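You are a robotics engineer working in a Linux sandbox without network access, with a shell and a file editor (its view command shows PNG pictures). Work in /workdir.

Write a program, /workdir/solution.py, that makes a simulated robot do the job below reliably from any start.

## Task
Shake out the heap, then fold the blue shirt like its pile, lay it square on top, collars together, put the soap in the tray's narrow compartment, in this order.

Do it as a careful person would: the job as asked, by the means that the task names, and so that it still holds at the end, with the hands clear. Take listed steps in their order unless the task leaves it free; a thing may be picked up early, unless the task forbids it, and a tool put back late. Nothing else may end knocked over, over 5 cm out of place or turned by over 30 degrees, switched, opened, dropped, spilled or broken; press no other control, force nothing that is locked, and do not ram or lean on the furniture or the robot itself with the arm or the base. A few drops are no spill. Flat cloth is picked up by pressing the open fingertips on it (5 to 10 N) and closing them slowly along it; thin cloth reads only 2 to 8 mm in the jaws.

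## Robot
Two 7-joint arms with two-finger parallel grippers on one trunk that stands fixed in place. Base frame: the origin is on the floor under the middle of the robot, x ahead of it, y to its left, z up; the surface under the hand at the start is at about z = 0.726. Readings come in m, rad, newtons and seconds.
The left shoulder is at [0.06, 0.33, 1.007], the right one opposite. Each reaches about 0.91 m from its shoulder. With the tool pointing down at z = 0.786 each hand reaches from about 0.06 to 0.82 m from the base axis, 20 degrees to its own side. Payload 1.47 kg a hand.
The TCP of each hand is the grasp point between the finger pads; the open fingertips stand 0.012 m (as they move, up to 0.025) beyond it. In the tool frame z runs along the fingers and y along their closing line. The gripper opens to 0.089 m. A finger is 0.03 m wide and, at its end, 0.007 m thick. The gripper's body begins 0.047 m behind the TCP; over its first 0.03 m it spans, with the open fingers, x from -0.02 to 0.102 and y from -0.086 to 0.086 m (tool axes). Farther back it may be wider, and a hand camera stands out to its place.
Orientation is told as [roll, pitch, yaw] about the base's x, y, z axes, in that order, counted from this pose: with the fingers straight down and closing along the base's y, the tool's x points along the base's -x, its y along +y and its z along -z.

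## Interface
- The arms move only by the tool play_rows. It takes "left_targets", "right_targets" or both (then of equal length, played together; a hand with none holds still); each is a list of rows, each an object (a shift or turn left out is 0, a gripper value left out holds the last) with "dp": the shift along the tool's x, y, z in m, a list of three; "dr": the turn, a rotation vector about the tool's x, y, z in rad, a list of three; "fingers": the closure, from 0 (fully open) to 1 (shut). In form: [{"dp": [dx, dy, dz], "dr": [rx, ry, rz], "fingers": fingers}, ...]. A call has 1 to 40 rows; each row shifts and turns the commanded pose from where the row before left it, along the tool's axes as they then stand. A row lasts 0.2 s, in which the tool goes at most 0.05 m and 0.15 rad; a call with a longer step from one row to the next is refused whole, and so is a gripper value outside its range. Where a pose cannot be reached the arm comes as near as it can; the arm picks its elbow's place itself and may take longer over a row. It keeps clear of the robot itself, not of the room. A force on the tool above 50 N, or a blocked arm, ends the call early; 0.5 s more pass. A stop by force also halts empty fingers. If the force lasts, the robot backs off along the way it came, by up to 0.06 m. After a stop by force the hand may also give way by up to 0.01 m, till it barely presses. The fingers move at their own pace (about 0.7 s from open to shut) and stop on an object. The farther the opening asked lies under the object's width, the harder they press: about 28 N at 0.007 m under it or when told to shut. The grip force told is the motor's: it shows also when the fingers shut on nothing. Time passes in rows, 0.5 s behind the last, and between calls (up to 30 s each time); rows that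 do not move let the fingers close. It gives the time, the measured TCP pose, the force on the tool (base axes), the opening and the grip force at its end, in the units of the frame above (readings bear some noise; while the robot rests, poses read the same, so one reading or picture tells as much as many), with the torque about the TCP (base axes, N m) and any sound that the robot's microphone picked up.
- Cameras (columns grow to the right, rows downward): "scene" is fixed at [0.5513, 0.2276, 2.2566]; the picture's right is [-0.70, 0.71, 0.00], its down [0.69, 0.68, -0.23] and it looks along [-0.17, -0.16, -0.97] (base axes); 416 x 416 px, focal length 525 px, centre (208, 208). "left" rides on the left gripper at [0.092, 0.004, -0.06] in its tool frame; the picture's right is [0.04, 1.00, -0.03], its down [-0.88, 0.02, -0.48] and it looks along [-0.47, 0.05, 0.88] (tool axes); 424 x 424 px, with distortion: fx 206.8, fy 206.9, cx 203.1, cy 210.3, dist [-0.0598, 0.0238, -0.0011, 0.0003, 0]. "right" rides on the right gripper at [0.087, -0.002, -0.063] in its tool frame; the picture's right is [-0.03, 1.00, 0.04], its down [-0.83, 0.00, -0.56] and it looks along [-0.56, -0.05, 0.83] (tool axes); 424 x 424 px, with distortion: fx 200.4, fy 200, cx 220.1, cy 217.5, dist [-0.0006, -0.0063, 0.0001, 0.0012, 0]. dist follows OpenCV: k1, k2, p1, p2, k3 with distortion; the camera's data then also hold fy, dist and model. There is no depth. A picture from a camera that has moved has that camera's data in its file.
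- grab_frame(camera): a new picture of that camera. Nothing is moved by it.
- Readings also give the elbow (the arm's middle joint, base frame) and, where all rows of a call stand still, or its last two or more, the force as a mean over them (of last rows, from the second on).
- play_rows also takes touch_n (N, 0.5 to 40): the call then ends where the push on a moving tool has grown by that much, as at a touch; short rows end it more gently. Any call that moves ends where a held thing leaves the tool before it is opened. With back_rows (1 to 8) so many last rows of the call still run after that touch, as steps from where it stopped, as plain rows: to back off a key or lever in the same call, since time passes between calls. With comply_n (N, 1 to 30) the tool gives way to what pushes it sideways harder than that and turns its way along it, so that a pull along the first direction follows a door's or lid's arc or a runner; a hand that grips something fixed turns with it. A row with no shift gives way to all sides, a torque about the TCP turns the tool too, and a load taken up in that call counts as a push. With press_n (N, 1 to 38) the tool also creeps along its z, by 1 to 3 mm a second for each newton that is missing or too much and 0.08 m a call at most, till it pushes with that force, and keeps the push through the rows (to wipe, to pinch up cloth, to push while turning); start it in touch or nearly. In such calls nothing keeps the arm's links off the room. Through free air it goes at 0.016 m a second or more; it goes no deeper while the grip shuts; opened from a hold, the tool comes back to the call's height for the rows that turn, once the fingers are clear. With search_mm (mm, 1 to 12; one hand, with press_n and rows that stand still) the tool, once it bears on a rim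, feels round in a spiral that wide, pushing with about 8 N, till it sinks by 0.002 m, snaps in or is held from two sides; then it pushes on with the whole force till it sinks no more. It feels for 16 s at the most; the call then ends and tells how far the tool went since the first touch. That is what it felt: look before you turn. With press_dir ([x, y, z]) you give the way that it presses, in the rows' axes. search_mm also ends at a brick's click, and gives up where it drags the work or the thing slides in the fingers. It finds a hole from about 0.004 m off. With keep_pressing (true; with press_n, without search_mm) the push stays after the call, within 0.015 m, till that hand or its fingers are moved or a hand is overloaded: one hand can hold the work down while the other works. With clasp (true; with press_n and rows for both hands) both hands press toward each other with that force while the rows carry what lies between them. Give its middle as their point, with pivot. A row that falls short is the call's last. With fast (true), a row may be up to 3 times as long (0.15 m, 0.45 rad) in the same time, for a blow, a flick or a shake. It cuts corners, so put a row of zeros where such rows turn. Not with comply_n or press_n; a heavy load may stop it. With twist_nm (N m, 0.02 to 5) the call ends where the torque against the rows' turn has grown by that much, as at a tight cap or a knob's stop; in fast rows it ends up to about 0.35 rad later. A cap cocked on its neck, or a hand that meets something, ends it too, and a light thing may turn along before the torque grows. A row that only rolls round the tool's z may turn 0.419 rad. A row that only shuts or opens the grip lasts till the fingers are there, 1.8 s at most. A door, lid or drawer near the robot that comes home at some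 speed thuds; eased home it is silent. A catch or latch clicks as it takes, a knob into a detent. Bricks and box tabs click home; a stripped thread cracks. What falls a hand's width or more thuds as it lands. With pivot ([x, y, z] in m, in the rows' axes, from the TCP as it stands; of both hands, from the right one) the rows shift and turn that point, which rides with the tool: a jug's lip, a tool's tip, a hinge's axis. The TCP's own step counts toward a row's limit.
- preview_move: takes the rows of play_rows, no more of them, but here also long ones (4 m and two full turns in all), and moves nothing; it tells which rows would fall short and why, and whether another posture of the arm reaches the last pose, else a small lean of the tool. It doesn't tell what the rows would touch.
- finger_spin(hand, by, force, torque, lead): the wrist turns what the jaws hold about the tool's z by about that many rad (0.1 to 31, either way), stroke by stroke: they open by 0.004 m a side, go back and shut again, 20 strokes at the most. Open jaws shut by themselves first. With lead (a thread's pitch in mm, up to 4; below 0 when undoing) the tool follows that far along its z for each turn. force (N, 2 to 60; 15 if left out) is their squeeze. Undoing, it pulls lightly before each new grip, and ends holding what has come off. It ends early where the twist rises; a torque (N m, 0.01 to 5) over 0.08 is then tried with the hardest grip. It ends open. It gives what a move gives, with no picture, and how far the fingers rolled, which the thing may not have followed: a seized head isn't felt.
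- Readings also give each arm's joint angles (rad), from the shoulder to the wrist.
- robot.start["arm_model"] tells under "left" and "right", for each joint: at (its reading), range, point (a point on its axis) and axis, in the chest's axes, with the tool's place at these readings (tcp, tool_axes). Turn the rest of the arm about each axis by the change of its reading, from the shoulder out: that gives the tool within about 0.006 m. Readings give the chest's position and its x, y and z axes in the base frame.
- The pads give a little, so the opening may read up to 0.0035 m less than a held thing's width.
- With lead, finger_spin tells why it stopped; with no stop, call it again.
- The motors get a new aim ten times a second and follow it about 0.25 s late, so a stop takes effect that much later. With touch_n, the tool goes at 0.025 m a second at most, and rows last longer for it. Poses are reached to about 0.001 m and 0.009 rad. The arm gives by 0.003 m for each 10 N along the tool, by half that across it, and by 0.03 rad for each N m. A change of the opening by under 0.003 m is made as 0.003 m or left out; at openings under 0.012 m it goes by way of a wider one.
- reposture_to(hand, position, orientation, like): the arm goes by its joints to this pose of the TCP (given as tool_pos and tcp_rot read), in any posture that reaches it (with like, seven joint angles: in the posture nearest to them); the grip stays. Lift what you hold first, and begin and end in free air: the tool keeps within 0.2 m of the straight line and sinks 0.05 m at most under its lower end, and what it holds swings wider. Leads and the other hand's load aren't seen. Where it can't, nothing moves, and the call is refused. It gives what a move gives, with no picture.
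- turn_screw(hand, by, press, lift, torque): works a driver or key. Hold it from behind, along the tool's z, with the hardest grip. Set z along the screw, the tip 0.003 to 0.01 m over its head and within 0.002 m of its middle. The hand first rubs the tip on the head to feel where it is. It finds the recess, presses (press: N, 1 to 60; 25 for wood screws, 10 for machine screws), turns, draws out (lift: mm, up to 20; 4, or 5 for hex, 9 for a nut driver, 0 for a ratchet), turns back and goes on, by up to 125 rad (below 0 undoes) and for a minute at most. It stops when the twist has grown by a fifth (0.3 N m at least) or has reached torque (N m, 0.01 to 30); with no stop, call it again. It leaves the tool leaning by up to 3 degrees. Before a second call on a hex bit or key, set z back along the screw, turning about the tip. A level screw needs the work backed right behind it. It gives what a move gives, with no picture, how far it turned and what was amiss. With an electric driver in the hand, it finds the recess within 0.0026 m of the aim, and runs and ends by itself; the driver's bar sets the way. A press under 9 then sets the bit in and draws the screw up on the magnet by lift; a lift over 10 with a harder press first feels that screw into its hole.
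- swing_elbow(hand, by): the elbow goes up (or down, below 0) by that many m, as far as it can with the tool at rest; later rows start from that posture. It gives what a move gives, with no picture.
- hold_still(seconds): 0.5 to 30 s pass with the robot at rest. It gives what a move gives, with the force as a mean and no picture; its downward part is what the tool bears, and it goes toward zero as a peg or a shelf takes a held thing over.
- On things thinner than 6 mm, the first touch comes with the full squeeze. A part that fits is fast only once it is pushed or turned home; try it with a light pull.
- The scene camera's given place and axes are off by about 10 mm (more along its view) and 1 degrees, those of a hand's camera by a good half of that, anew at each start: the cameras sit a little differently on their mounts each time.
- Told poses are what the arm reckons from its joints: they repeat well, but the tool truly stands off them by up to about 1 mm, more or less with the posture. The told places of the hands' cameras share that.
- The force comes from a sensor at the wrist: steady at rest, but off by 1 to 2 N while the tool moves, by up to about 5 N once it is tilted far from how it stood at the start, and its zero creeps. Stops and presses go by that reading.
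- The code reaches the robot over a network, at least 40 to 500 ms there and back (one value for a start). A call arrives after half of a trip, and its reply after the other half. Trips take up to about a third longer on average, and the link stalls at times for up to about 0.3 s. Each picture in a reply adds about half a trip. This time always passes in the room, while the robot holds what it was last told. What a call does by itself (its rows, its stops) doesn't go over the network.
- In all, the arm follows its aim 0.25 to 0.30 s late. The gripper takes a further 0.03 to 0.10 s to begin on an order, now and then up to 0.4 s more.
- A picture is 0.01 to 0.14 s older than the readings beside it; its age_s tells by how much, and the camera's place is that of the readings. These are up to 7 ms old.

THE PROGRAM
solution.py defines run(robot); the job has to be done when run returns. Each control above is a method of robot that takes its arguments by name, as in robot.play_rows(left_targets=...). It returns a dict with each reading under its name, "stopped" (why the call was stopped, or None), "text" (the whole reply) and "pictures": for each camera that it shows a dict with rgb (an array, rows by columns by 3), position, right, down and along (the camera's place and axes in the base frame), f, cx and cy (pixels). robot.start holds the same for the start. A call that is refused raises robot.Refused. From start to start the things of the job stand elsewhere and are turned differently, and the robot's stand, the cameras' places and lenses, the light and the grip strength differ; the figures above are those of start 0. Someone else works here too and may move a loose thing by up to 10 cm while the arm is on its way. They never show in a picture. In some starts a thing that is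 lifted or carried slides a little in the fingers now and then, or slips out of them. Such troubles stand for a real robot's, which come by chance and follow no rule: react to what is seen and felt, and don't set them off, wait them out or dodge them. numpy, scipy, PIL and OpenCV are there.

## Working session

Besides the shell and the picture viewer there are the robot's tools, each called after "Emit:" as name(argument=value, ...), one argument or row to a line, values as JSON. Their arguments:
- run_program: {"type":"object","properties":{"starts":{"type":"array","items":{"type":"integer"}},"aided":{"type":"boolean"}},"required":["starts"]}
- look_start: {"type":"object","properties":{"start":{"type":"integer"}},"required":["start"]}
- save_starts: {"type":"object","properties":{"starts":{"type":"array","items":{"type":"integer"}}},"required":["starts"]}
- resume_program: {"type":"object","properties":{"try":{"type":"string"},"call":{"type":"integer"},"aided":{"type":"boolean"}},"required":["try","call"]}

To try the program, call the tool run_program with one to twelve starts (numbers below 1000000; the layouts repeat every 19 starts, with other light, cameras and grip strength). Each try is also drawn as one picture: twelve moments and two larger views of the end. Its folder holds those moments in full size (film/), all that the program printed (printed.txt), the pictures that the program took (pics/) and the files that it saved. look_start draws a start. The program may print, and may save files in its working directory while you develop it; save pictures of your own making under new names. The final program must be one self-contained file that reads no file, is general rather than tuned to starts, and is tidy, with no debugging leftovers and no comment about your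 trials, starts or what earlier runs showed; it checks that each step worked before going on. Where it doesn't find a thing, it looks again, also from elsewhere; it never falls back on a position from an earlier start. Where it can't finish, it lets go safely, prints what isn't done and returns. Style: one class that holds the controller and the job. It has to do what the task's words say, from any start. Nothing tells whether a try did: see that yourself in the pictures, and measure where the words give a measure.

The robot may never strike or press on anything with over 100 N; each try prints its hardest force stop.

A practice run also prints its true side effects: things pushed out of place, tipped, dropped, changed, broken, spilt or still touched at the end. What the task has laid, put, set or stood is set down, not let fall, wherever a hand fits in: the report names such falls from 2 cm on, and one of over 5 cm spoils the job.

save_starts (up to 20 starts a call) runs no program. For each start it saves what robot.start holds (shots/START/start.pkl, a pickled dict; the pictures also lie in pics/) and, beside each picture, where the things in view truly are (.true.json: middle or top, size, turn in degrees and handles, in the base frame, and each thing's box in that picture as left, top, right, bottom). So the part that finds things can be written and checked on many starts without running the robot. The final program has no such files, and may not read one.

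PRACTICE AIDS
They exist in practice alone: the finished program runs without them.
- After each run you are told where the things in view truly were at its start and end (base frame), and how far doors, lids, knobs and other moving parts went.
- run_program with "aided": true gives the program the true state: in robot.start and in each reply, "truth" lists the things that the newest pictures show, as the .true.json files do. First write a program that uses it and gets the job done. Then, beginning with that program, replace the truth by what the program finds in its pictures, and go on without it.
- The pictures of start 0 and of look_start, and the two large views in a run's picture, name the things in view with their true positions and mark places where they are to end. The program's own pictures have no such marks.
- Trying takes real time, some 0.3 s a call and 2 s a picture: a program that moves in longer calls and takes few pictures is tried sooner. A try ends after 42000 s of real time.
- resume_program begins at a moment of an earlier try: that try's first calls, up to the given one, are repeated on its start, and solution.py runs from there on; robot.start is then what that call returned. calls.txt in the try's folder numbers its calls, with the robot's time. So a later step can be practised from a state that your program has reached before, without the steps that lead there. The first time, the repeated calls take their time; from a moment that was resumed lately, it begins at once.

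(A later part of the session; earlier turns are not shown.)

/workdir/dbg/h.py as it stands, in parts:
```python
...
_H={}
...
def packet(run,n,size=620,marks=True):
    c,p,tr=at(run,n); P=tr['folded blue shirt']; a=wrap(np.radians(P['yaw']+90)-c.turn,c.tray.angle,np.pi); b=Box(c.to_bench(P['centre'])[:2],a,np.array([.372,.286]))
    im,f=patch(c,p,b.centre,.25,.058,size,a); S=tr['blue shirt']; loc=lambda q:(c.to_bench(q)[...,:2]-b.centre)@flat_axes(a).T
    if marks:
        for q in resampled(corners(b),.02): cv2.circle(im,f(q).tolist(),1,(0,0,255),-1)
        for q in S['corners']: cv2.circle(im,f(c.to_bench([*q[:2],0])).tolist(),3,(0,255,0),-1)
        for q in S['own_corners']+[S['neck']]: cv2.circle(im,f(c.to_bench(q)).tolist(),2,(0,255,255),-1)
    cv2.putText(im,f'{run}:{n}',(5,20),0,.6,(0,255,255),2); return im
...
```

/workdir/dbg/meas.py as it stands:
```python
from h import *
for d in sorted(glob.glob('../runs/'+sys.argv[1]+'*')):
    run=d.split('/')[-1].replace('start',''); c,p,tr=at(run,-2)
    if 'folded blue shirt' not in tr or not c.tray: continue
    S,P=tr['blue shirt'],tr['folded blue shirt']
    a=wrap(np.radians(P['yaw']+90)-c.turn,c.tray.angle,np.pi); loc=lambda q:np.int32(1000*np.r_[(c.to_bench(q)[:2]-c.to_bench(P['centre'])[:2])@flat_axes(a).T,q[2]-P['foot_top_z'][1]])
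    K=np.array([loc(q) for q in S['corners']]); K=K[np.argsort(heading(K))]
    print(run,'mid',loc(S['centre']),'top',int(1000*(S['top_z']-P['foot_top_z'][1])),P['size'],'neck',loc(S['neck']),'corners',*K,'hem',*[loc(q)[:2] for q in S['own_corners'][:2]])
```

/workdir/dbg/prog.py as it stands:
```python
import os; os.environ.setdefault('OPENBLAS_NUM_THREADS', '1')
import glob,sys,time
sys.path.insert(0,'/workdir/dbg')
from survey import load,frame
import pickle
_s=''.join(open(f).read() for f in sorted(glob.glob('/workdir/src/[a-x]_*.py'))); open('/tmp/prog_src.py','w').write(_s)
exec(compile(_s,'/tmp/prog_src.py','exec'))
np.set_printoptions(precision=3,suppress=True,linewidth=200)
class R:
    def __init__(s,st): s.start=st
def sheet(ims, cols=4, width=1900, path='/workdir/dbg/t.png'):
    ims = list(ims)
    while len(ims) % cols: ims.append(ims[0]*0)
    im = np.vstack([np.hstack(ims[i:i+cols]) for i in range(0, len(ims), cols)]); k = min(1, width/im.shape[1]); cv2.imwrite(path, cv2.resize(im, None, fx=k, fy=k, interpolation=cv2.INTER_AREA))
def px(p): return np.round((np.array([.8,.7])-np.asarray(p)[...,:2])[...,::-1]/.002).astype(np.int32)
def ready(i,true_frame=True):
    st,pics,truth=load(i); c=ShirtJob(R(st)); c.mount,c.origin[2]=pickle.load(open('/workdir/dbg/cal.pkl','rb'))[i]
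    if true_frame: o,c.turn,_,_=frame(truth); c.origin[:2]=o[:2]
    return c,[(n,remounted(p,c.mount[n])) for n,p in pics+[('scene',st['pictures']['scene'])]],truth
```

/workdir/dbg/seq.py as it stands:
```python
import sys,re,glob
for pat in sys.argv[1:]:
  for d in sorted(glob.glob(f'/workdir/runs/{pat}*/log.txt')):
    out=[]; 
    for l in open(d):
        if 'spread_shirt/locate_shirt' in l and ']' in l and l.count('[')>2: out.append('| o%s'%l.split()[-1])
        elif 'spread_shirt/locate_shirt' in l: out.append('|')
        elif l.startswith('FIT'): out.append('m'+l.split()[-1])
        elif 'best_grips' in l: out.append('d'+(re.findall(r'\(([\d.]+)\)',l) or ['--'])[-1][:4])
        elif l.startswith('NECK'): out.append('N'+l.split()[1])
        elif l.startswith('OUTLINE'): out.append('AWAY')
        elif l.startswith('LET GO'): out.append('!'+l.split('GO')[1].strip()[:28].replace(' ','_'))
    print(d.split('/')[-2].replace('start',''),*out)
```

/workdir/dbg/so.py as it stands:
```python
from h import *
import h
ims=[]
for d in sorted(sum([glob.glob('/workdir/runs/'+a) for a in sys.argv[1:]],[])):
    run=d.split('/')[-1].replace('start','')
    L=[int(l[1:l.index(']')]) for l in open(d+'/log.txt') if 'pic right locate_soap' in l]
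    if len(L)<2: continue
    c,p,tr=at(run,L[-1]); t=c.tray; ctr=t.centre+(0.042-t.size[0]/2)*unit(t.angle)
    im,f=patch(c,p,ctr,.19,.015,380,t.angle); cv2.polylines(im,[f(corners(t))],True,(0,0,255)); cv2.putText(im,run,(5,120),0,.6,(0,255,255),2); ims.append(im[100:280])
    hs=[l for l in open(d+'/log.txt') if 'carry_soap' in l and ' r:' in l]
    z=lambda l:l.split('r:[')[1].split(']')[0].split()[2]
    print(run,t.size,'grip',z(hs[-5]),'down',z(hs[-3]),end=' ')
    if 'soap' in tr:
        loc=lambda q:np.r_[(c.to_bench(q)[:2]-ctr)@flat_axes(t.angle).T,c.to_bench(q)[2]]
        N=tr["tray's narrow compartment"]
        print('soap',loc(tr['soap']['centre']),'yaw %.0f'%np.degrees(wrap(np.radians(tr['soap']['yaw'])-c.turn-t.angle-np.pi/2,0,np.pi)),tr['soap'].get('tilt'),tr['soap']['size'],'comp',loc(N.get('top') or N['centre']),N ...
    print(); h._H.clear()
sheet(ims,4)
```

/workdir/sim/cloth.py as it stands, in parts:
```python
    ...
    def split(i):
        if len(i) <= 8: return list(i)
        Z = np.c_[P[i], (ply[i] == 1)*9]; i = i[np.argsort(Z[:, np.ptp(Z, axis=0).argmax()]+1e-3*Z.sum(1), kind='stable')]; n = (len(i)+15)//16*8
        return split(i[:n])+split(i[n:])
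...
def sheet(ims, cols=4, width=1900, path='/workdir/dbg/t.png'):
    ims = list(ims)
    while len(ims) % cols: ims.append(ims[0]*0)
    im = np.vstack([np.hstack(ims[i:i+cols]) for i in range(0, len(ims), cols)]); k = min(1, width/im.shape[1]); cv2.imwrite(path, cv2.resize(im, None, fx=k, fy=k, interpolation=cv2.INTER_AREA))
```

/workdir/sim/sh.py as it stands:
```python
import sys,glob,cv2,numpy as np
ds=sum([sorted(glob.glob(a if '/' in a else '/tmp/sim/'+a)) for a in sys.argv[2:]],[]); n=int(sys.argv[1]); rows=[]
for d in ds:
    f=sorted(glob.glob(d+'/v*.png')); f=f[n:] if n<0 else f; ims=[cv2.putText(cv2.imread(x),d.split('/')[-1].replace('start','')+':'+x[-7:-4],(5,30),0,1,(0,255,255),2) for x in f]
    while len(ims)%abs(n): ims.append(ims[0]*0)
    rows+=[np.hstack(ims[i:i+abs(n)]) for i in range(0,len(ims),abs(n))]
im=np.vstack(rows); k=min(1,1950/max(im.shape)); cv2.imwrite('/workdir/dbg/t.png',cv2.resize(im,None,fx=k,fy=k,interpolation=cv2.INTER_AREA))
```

```bash
cd /workdir; python3 dbg/seq.py 030; grep -l Traceback runs/030*/log.txt; cat runs/030*/printed.txt; cd dbg; python3 meas.py 030; python3 so.py '030*'
```

```text
030_133 | o0.12 | o0.65 m0.27 d0.07 | o0.75 m0.38 d0.04 N0.69 | o0.88 AWAY N0.54
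030_134 !stopped_in_row_8_(left_hand) | o0.12 !the_shirt_is_not_in_the_jaws | o0.12 | o0.55 m0.34 d0.11 | o0.83 m0.29 d0.03 N0.18 | o0.85 m0.27 d0.02 N0.65 | o0.88 AWAY N0.62
030_135 | o0.12 !the_shirt_is_not_in_the_jaws | o0.12 | o0.62 m0.30 d0.13 | o0.75 m0.37 d0.13 N0.70 | o0.85 AWAY N0.58 !the_soap_is_not_in_the_jaws
030_136 | o0.12 | o0.62 m0.28 d0.08 | o0.83 m0.30 d0.05 N0.13 | o0.84 m0.27 d0.05 N0.79 | o0.89 AWAY N0.80
030_137 | o0.13 | o0.33 | o0.58 m0.26 d0.02 | o0.83 m0.22 d0.03 N0.11 | o0.8 m0.27 d0.02 N0.39 | o0.85 AWAY N0.28
030_138 | o0.12 | o0.63 m0.21 d0.07 | o0.86 m0.28 d0.05 N0.14 | o0.84 m0.27 d0.03 N0.69 | o0.9 AWAY N0.71
030_146 | o0.12 | o0.64 m0.26 d0.06 | o0.85 m0.30 d0.05 N0.26 | o0.82 m0.26 d0.03 N0.72 | o0.89 AWAY N0.65 !stopped_in_row_5_(left_hand) !stopped_in_row_20_(left_hand !stopped_in_row_9_(left_hand) !stopped_in_row_10_(right_han !the_soap_is_not_in_the_jaws
030_147 | o0.12 | o0.6 m0.27 d0.04 | o0.88 m0.32 d0.06 N0.12 | o0.85 m0.28 d0.05 N0.69 | o0.89 AWAY N0.71
030_148 | o0.13 | o0.62 m0.24 d0.08 | o0.84 m0.25 d0.04 N0.12 | o0.86 m0.25 d0.04 N0.73 | o0.88 AWAY N0.64
030_149 | o0.12 | o0.62 m0.26 d0.06 | o0.83 m0.24 d0.04 N0.11 | o0.83 m0.24 d0.04 N0.78 | o0.9 AWAY N0.74
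030_150 !stopped_in_row_8_(left_hand) | o0.12 | o0.61 m0.25 d0.12 | o0.73 m0.32 d0.04 N0.66 | o0.88 AWAY | o0.57 m0.31 d0.05 | o0.43 m0.76 | o0.58 m0.29 d0.08 | o0.73 m0.41 d0.12 N0.72 | o0.82 AWAY | o0.58 m0.32 d0.04 | o0.74 m0.37 d0.10 N0.73 | o0.86 AWAY N0.49
030_151 !the_soap_is_not_in_the_jaws | o0.12 | o0.55 m0.36 d0.41 | o0.76 m0.42 d0.07 N0.14 | o0.79 m0.36 d0.03 N0.71 | o0.84 AWAY !the_doubled_shirt_does_not_l | o0.48 m0.41 d0.33 !stopped_in_row_8_(right_hand | o0.2 | o0.57 m0.40 d-- | o0.55 m0.33 d0.01 !stopped_in_row_17_(right_han | o0.22 | o0.37 | o0.52 m0.41 d-- | o0.53 m0.38 d0.01 | o0.8 m0.31 d0.06 N0.12 | o0.86 m0.24 d0.04 N0.60 | o0.88 AWAY N0.33 !stopped_in_row_4_(left_hand)
030_133 mid [-9  0 13] top 46 [0.286, 0.372, 0.02] neck [170  -5   2] corners [-144 -133   24] [ 148 -138   12] [158 134  10] [-175  122    9] hem [115  15] [117 -34]
030_134 mid [-8  1 13] top 46 [0.286, 0.372, 0.02] neck [179  -4   2] corners [-178 -122   23] [ 161 -133   13] [171 130  11] [-169  128   32] hem [116  14] [124 -31]
030_135 mid [-5  0 13] top 56 [0.286, 0.372, 0.02] neck [174   6   2] corners [-137 -134   31] [ 155 -149    9] [159 140  23] [-173  126   26] hem [117  12] [132 -79]
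030_136 mid [-17   3  11] top 47 [0.286, 0.372, 0.02] neck [163  -5   2] corners [-174 -123   29] [ 154 -138   17] [144 138  12] [-174  135   27] hem [115  25] [128 -27]
030_137 mid [-21   0  18] top 65 [0.286, 0.372, 0.02] neck [155 -10   2] corners [-171 -118   36] [ 157 -138   16] [141 124  29] [-165  124   32] hem [100  21] [ 92 -10]
030_138 mid [-19   6  14] top 52 [0.286, 0.372, 0.02] neck [163   0   3] corners [-183 -116   32] [ 154 -127   33] [145 138   7] [-179  129   43] hem [109  35] [121 -21]
030_146 mid [-20  -1  13] top 46 [0.286, 0.372, 0.02] neck [154  -1   2] corners [-183 -123   31] [ 142 -124   37] [149 132  11] [-173  118   26] hem [114  28] [113 -51]
030_147 mid [-11   8  13] top 52 [0.286, 0.372, 0.02] neck [173   1   2] corners [-175 -120   23] [ 175 -120   19] [152 142   6] [-176  133   42] hem [107  41] [127 -10]
030_148 mid [-17   4  11] top 46 [0.286, 0.372, 0.02] neck [162  -5   1] corners [-179 -119   32] [ 147 -134   23] [146 140   8] [-164  129   21] hem [128  41] [118 -27]
030_149 mid [-23   3  11] top 46 [0.286, 0.372, 0.02] neck [154  -3   2] corners [-181 -122   21] [ 148 -135   24] [136 139  12] [-157  149   26] hem [114  59] [122 -28]
030_150 mid [-9  3 13] top 49 [0.286, 0.372, 0.02] neck [167  -3   2] corners [-131 -136   27] [ 159 -133   17] [143 133  24] [-170  128   18] hem [95 45] [127 -36]
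030_151 mid [-5 -2 12] top 39 [0.286, 0.372, 0.02] neck [176  -2   2] corners [-174 -124   18] [ 155 -141   17] [166 130  20] [-163  130   28] hem [132  21] [128 -31]
030_133 [0.49  0.318] grip 0.011 down 0.015 soap [ 0.001 -0.03   0.017] yaw -0 0 [0.073, 0.044, 0.026] comp [0.003 0.003 0.004] [0.307, 0.077]
030_134 [0.475 0.308] grip 0.01 down 0.014 soap [ 0.001 -0.03   0.018] yaw -0 0 [0.07, 0.042, 0.027] comp [0.001 0.004 0.004] [0.299, 0.075]
030_135 [0.516 0.337] grip 0.01 down 0.014 soap [ 0.001 -0.029  0.016] yaw -0 0 [0.072, 0.043, 0.025] comp [0.006 0.003 0.004] [0.325, 0.082]
030_136 [0.46  0.298] grip 0.01 down 0.014 soap [-0.    -0.032  0.016] yaw 0 0 [0.079, 0.047, 0.025] comp [0.    0.001 0.004] [0.289, 0.073]
030_137 [0.481 0.314] grip 0.01 down 0.014 soap [ 0.001 -0.032  0.016] yaw -1 0 [0.08, 0.048, 0.024] comp [0.002 0.009 0.004] [0.302, 0.076]
030_138 [0.496 0.325] grip 0.01 down 0.014 soap [ 0.001 -0.03   0.018] yaw -0 0 [0.074, 0.044, 0.028] comp [0.004 0.    0.004] [0.313, 0.079]
030_146 [0.487 0.317] grip 0.011 down 0.016 soap [ 0.    -0.03   0.018] yaw -1 0 [0.073, 0.044, 0.028] comp [0.001 0.003 0.004] [0.305, 0.077]
030_147 [0.461 0.301] grip 0.01 down 0.014 soap [ 0.001 -0.031  0.016] yaw 1 0 [0.071, 0.042, 0.025] comp [-0.     0.003  0.004] [0.288, 0.073]
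030_148 [0.513 0.335] grip 0.011 down 0.015 soap [ 0.002 -0.029  0.018] yaw -0 0 [0.078, 0.047, 0.028] comp [0.004 0.003 0.004] [0.323, 0.081]
030_149 [0.497 0.325] grip 0.01 down 0.014 soap [-0.    -0.03   0.016] yaw -0 0 [0.08, 0.048, 0.025] comp [0.004 0.002 0.004] [0.311, 0.078]
030_150 [0.5   0.325] grip 0.009 down 0.014 soap [-0.    -0.031  0.018] yaw 0 0 [0.072, 0.043, 0.028] comp [0.003 0.002 0.004] [0.314, 0.079]
030_151 [0.498 0.325] grip 0.01 down 0.016 soap [ 0.002 -0.031  0.017] yaw -1 0 [0.07, 0.042, 0.027] comp [0.005 0.002 0.004] [0.313, 0.079]
```

```bash
cd /workdir/dbg; python3 - <<'E'
from h import *
import h
ims=[]
for d in sorted(glob.glob('/workdir/runs/030*')):
    ims.append(packet(d.split('/')[-1].replace('start',''),-2,480)); h._H.clear()
sheet(ims,4)
E
cp t.png t1.png; cd ..; python3 sim/sh.py 5 'runs/030_start15[01]'; grep -h "LET GO" runs/030_start151/log.txt | cut -c1-150; grep -B3 -A2 "passed its limit" runs/030_start151/log.txt | cut -c1-220 | head -8
```

```text
LET GO the soap is not in the jaws
LET GO the doubled shirt does not lie square
LET GO stopped in row 8 (right hand): the held thing left the tool; the commanded pose is now the measured one
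LET GO stopped in row 17 (right hand): the held thing left the tool; the commanded pose is now the measured one
LET GO stopped in row 4 (left hand): the held thing left the tool; the commanded pose is now the measured one
[43] travel/reposture 2s t=74.9  l:[0.097 0.482 0.151] w=88.3 F=[ 0.  -0.2  0.2]
[44] clear_bench/carry_soap 4s t=80.2  l:[0.097 0.483 0.036] w=71.6 F=[ 0.1 -0.1  0.2]
[45] clear_bench/carry_soap 1s t=82.0  row 1 (left hand): the force on the tool changed by as much as was asked; the c l:[0.097 0.483 0.021] w=71.6 F=[-0.2 -0.4  1.1]
[46] clear_bench/carry_soap 2s t=83.3  row 1 (left hand): the force on the tool passed its limit at 55 N (the readings l:[0.1   0.483 0.026] w=0.0 F=[ 0.1 -0.1  0.2]
LET GO the soap is not in the jaws
[47] let_go/let_go 1s t=84.5  l:[0.101 0.483 0.027] w=30.0 F=[ 0.9 -0.3  1.8] r:[ 0.156 -0.317  0.541] w=88.8 F=[-0.9  2.5 -0.4]
```

View /workdir/dbg/t1.png

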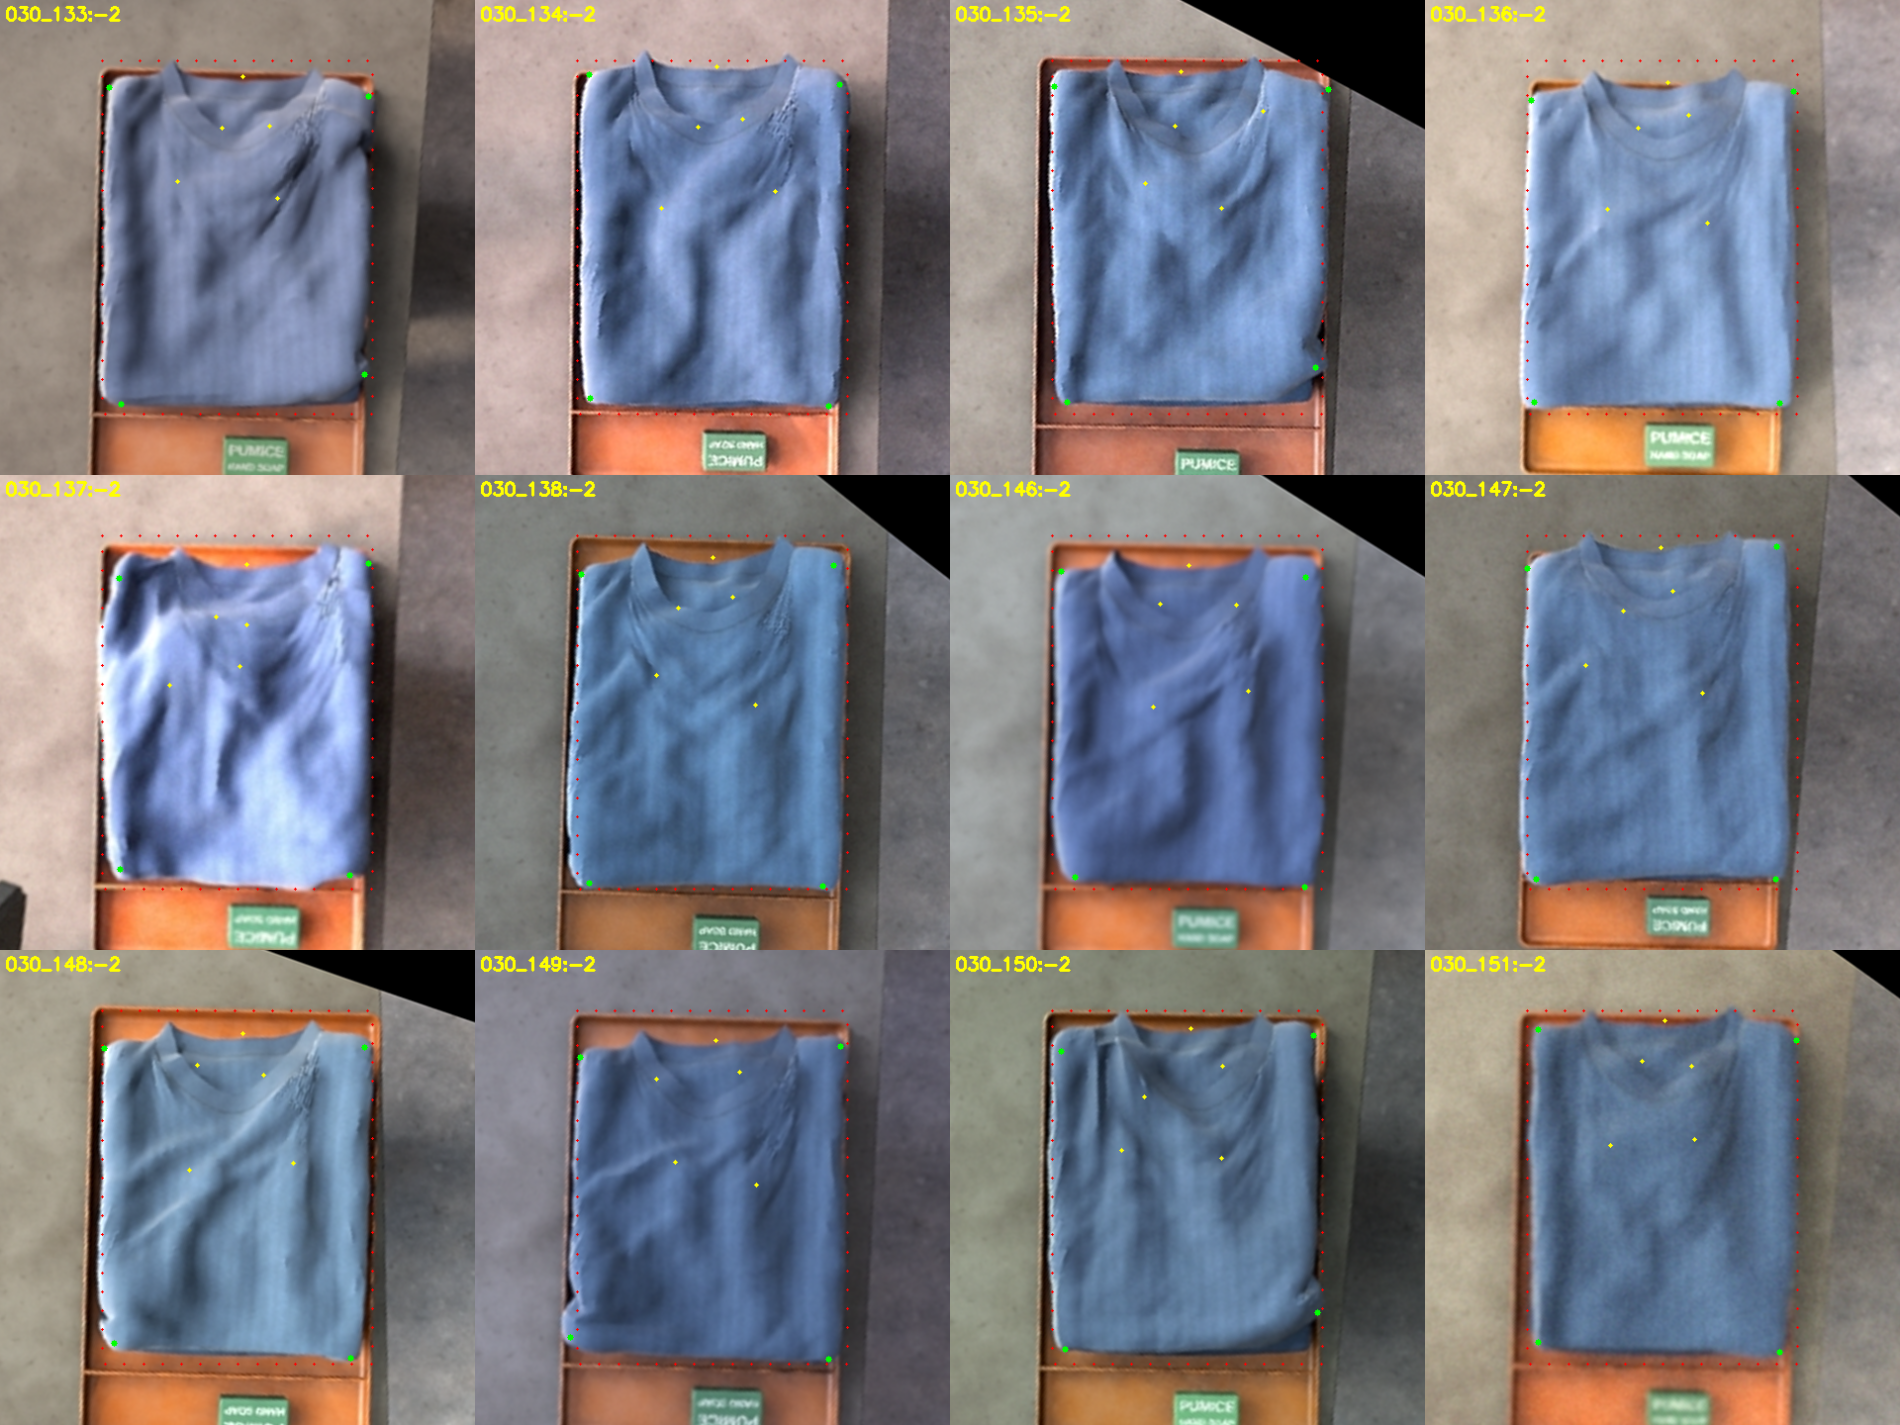

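View /workdir/dbg/t.png

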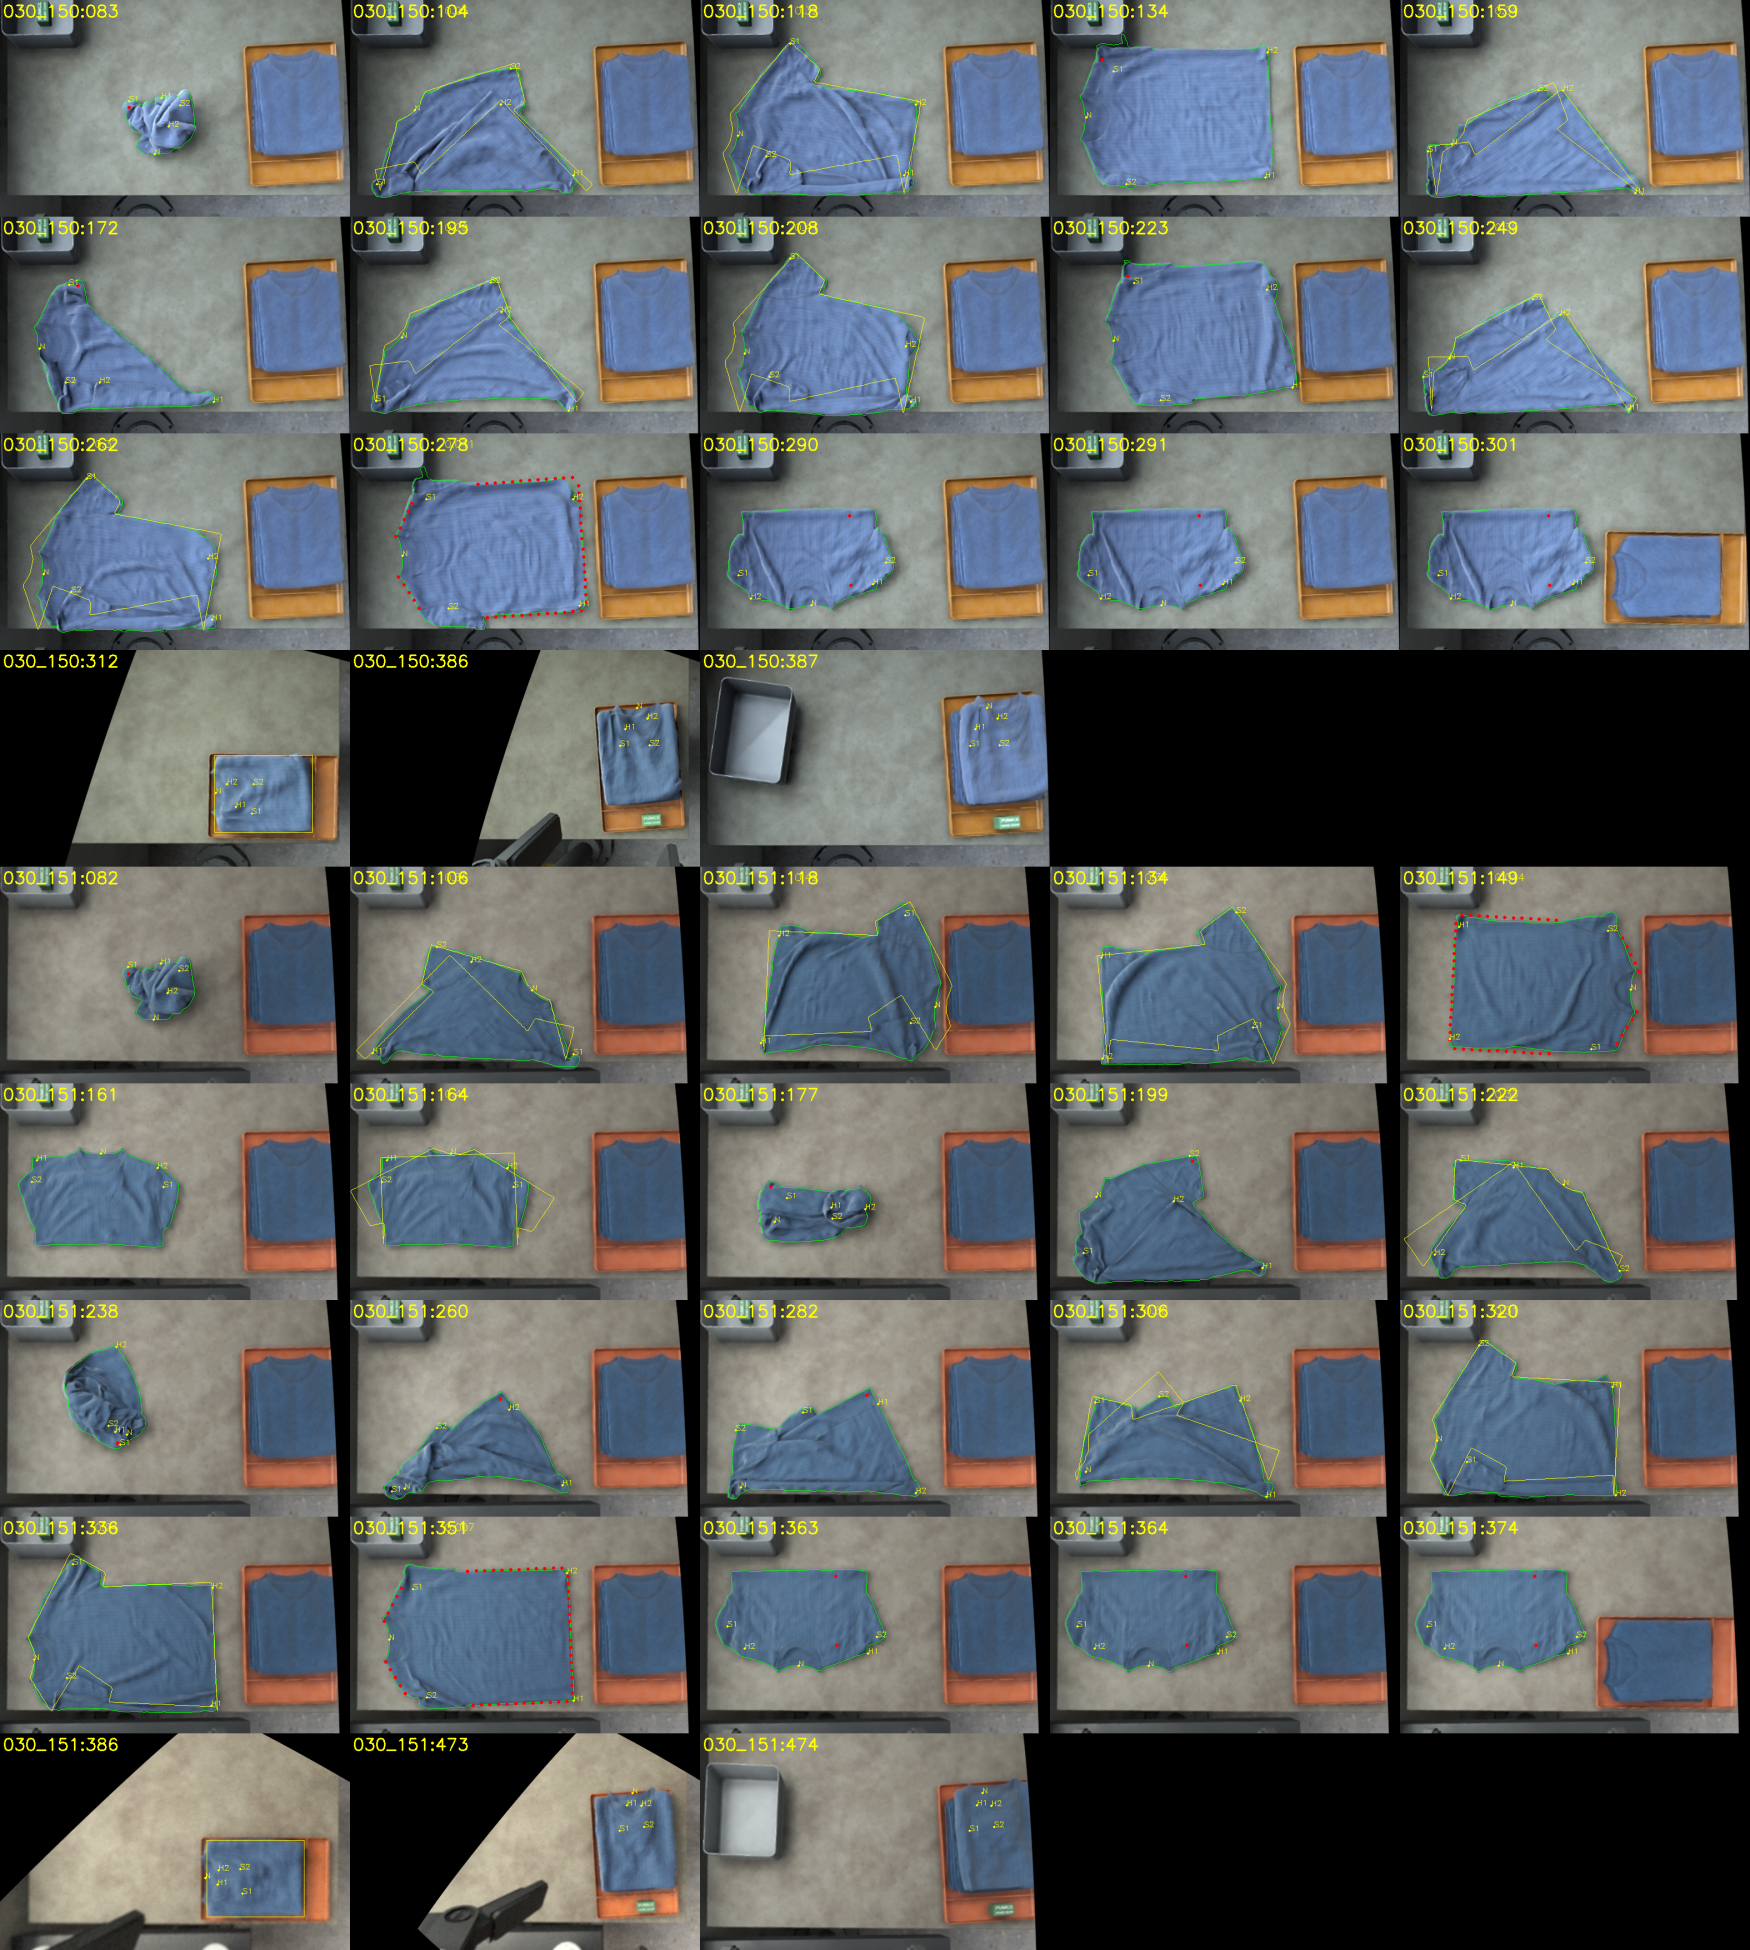

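```bash
cd /workdir; grep -A1 -h OUTLINE runs/030_start150/log.txt runs/030_start137/log.txt runs/030_start151/log.txt | grep -v "^\[\|--" | cut -c1-250; cd dbg; python3 stages.py 030; cd ..; python3 sim/sh.py 5 'runs/030_start13[357]'
```

```text
OUTLINE [ 0.295 -0.149  1.612] [  4   5   6   5   6   5   3   0 -10  -6  -5  -4  -1   0   1  -1  -2  -2  -1  -2  29  23  19  12   8   4  15  18  21  25   3   1   1  -2  -3  -5  -6  -7  -9  -8  -7  -2   6   4   4   4   5   4   3
   4]
OUTLINE [ 0.324 -0.212  1.709] [-18 -10  -1   6   6   9   7   7  -3  -3  -1   2   2   3   0  -2  -4  -5  -7  -8  -6 -12 -17 -23 -21 -26  -8 -10  -6  -4  10   6   3   1  -2  -4  -5  -7  -9 -11 -21 -39 -43 -34 -18 -13 -21 -30 -27
 -22]
OUTLINE [ 0.303 -0.196  1.64 ] [  4   6   6   3   2   3   5   2  -4   0   0   2   2  -5  -5  -1  -3  -6  -6  -4   5   1  -2  -5  -3  -1   3   6  10  12   3   0   0  -2  -2  -5  -5  -5  -5  -2  -3 -25 -26 -13 -12   3   6   3   3
   3]
OUTLINE [ 0.285 -0.172  1.594] [ -3  -3  -4  -2  -3  -3  -2  -2  -4  -3  -4  -2  -3  -3  -4  -1  -2   0  -5  -4 -11 -11 -11 -13 -12 -18  -8  -4  -4   1  -5  -6  -6  -7  -8  -6  -5  -4  -3   2   0 -17 -18   2   1   0  -1  -2  -4
  -4]
OUTLINE [ 0.287  0.451 -1.625] [ -3  -2  -2   0   2   3  -2  -7   3  -7  -7 -12 -14 -14 -12 -11 -14 -13 -11  -8  -5  -6  -9 -13 -14  -8  -6  -3   4  12 -10 -13 -15 -17 -20 -12 -10  -9  -7  -5  -6  -6  -4  -2  -3  -1  -2  -2  -3
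  -3]
OUTLINE [ 0.277 -0.152  1.609] [ 3  2  3  4  5  6  7  4 -2 -2 -1 -2 -1  0  2  0  1  0  0 -1 -1  8  7  2  0 -2  4  8 11 10  0  2  1  2  0 -3 -4 -6 -5 -6 -5 -4 -3 -1  2  3  4  2  2  2]
030_133 -1.0 len 0.376 neck err [-0.024 -0.004] [0.354 0.276]
030_134 1.0 len 0.380 neck err [-0.023 -0.002] [0.352 0.278]
030_135 -1.0 len 0.376 neck err [-0.02   0.003] [0.354 0.278]
030_136 1.0 len 0.366 neck err [-0.019 -0.002] [0.349 0.28 ]
030_137 -1.0 len 0.356 neck err [-0.017  0.009] [0.358 0.282]
030_138 1.0 len 0.368 neck err [-0.024  0.004] [0.356 0.276]
030_146 1.0 len 0.354 neck err [-0.021 -0.   ] [0.352 0.277]
030_147 1.0 len 0.372 neck err [-0.026 -0.001] [0.348 0.281]
030_148 1.0 len 0.364 neck err [-0.022  0.004] [0.352 0.275]
030_149 1.0 len 0.360 neck err [-0.022  0.001] [0.351 0.275]
030_150 -1.0 len 0.368 neck err [-0.022 -0.001] [0.352 0.278]
030_151 -1.0 len 0.368 neck err [-0.024  0.001] [0.35  0.276]
```

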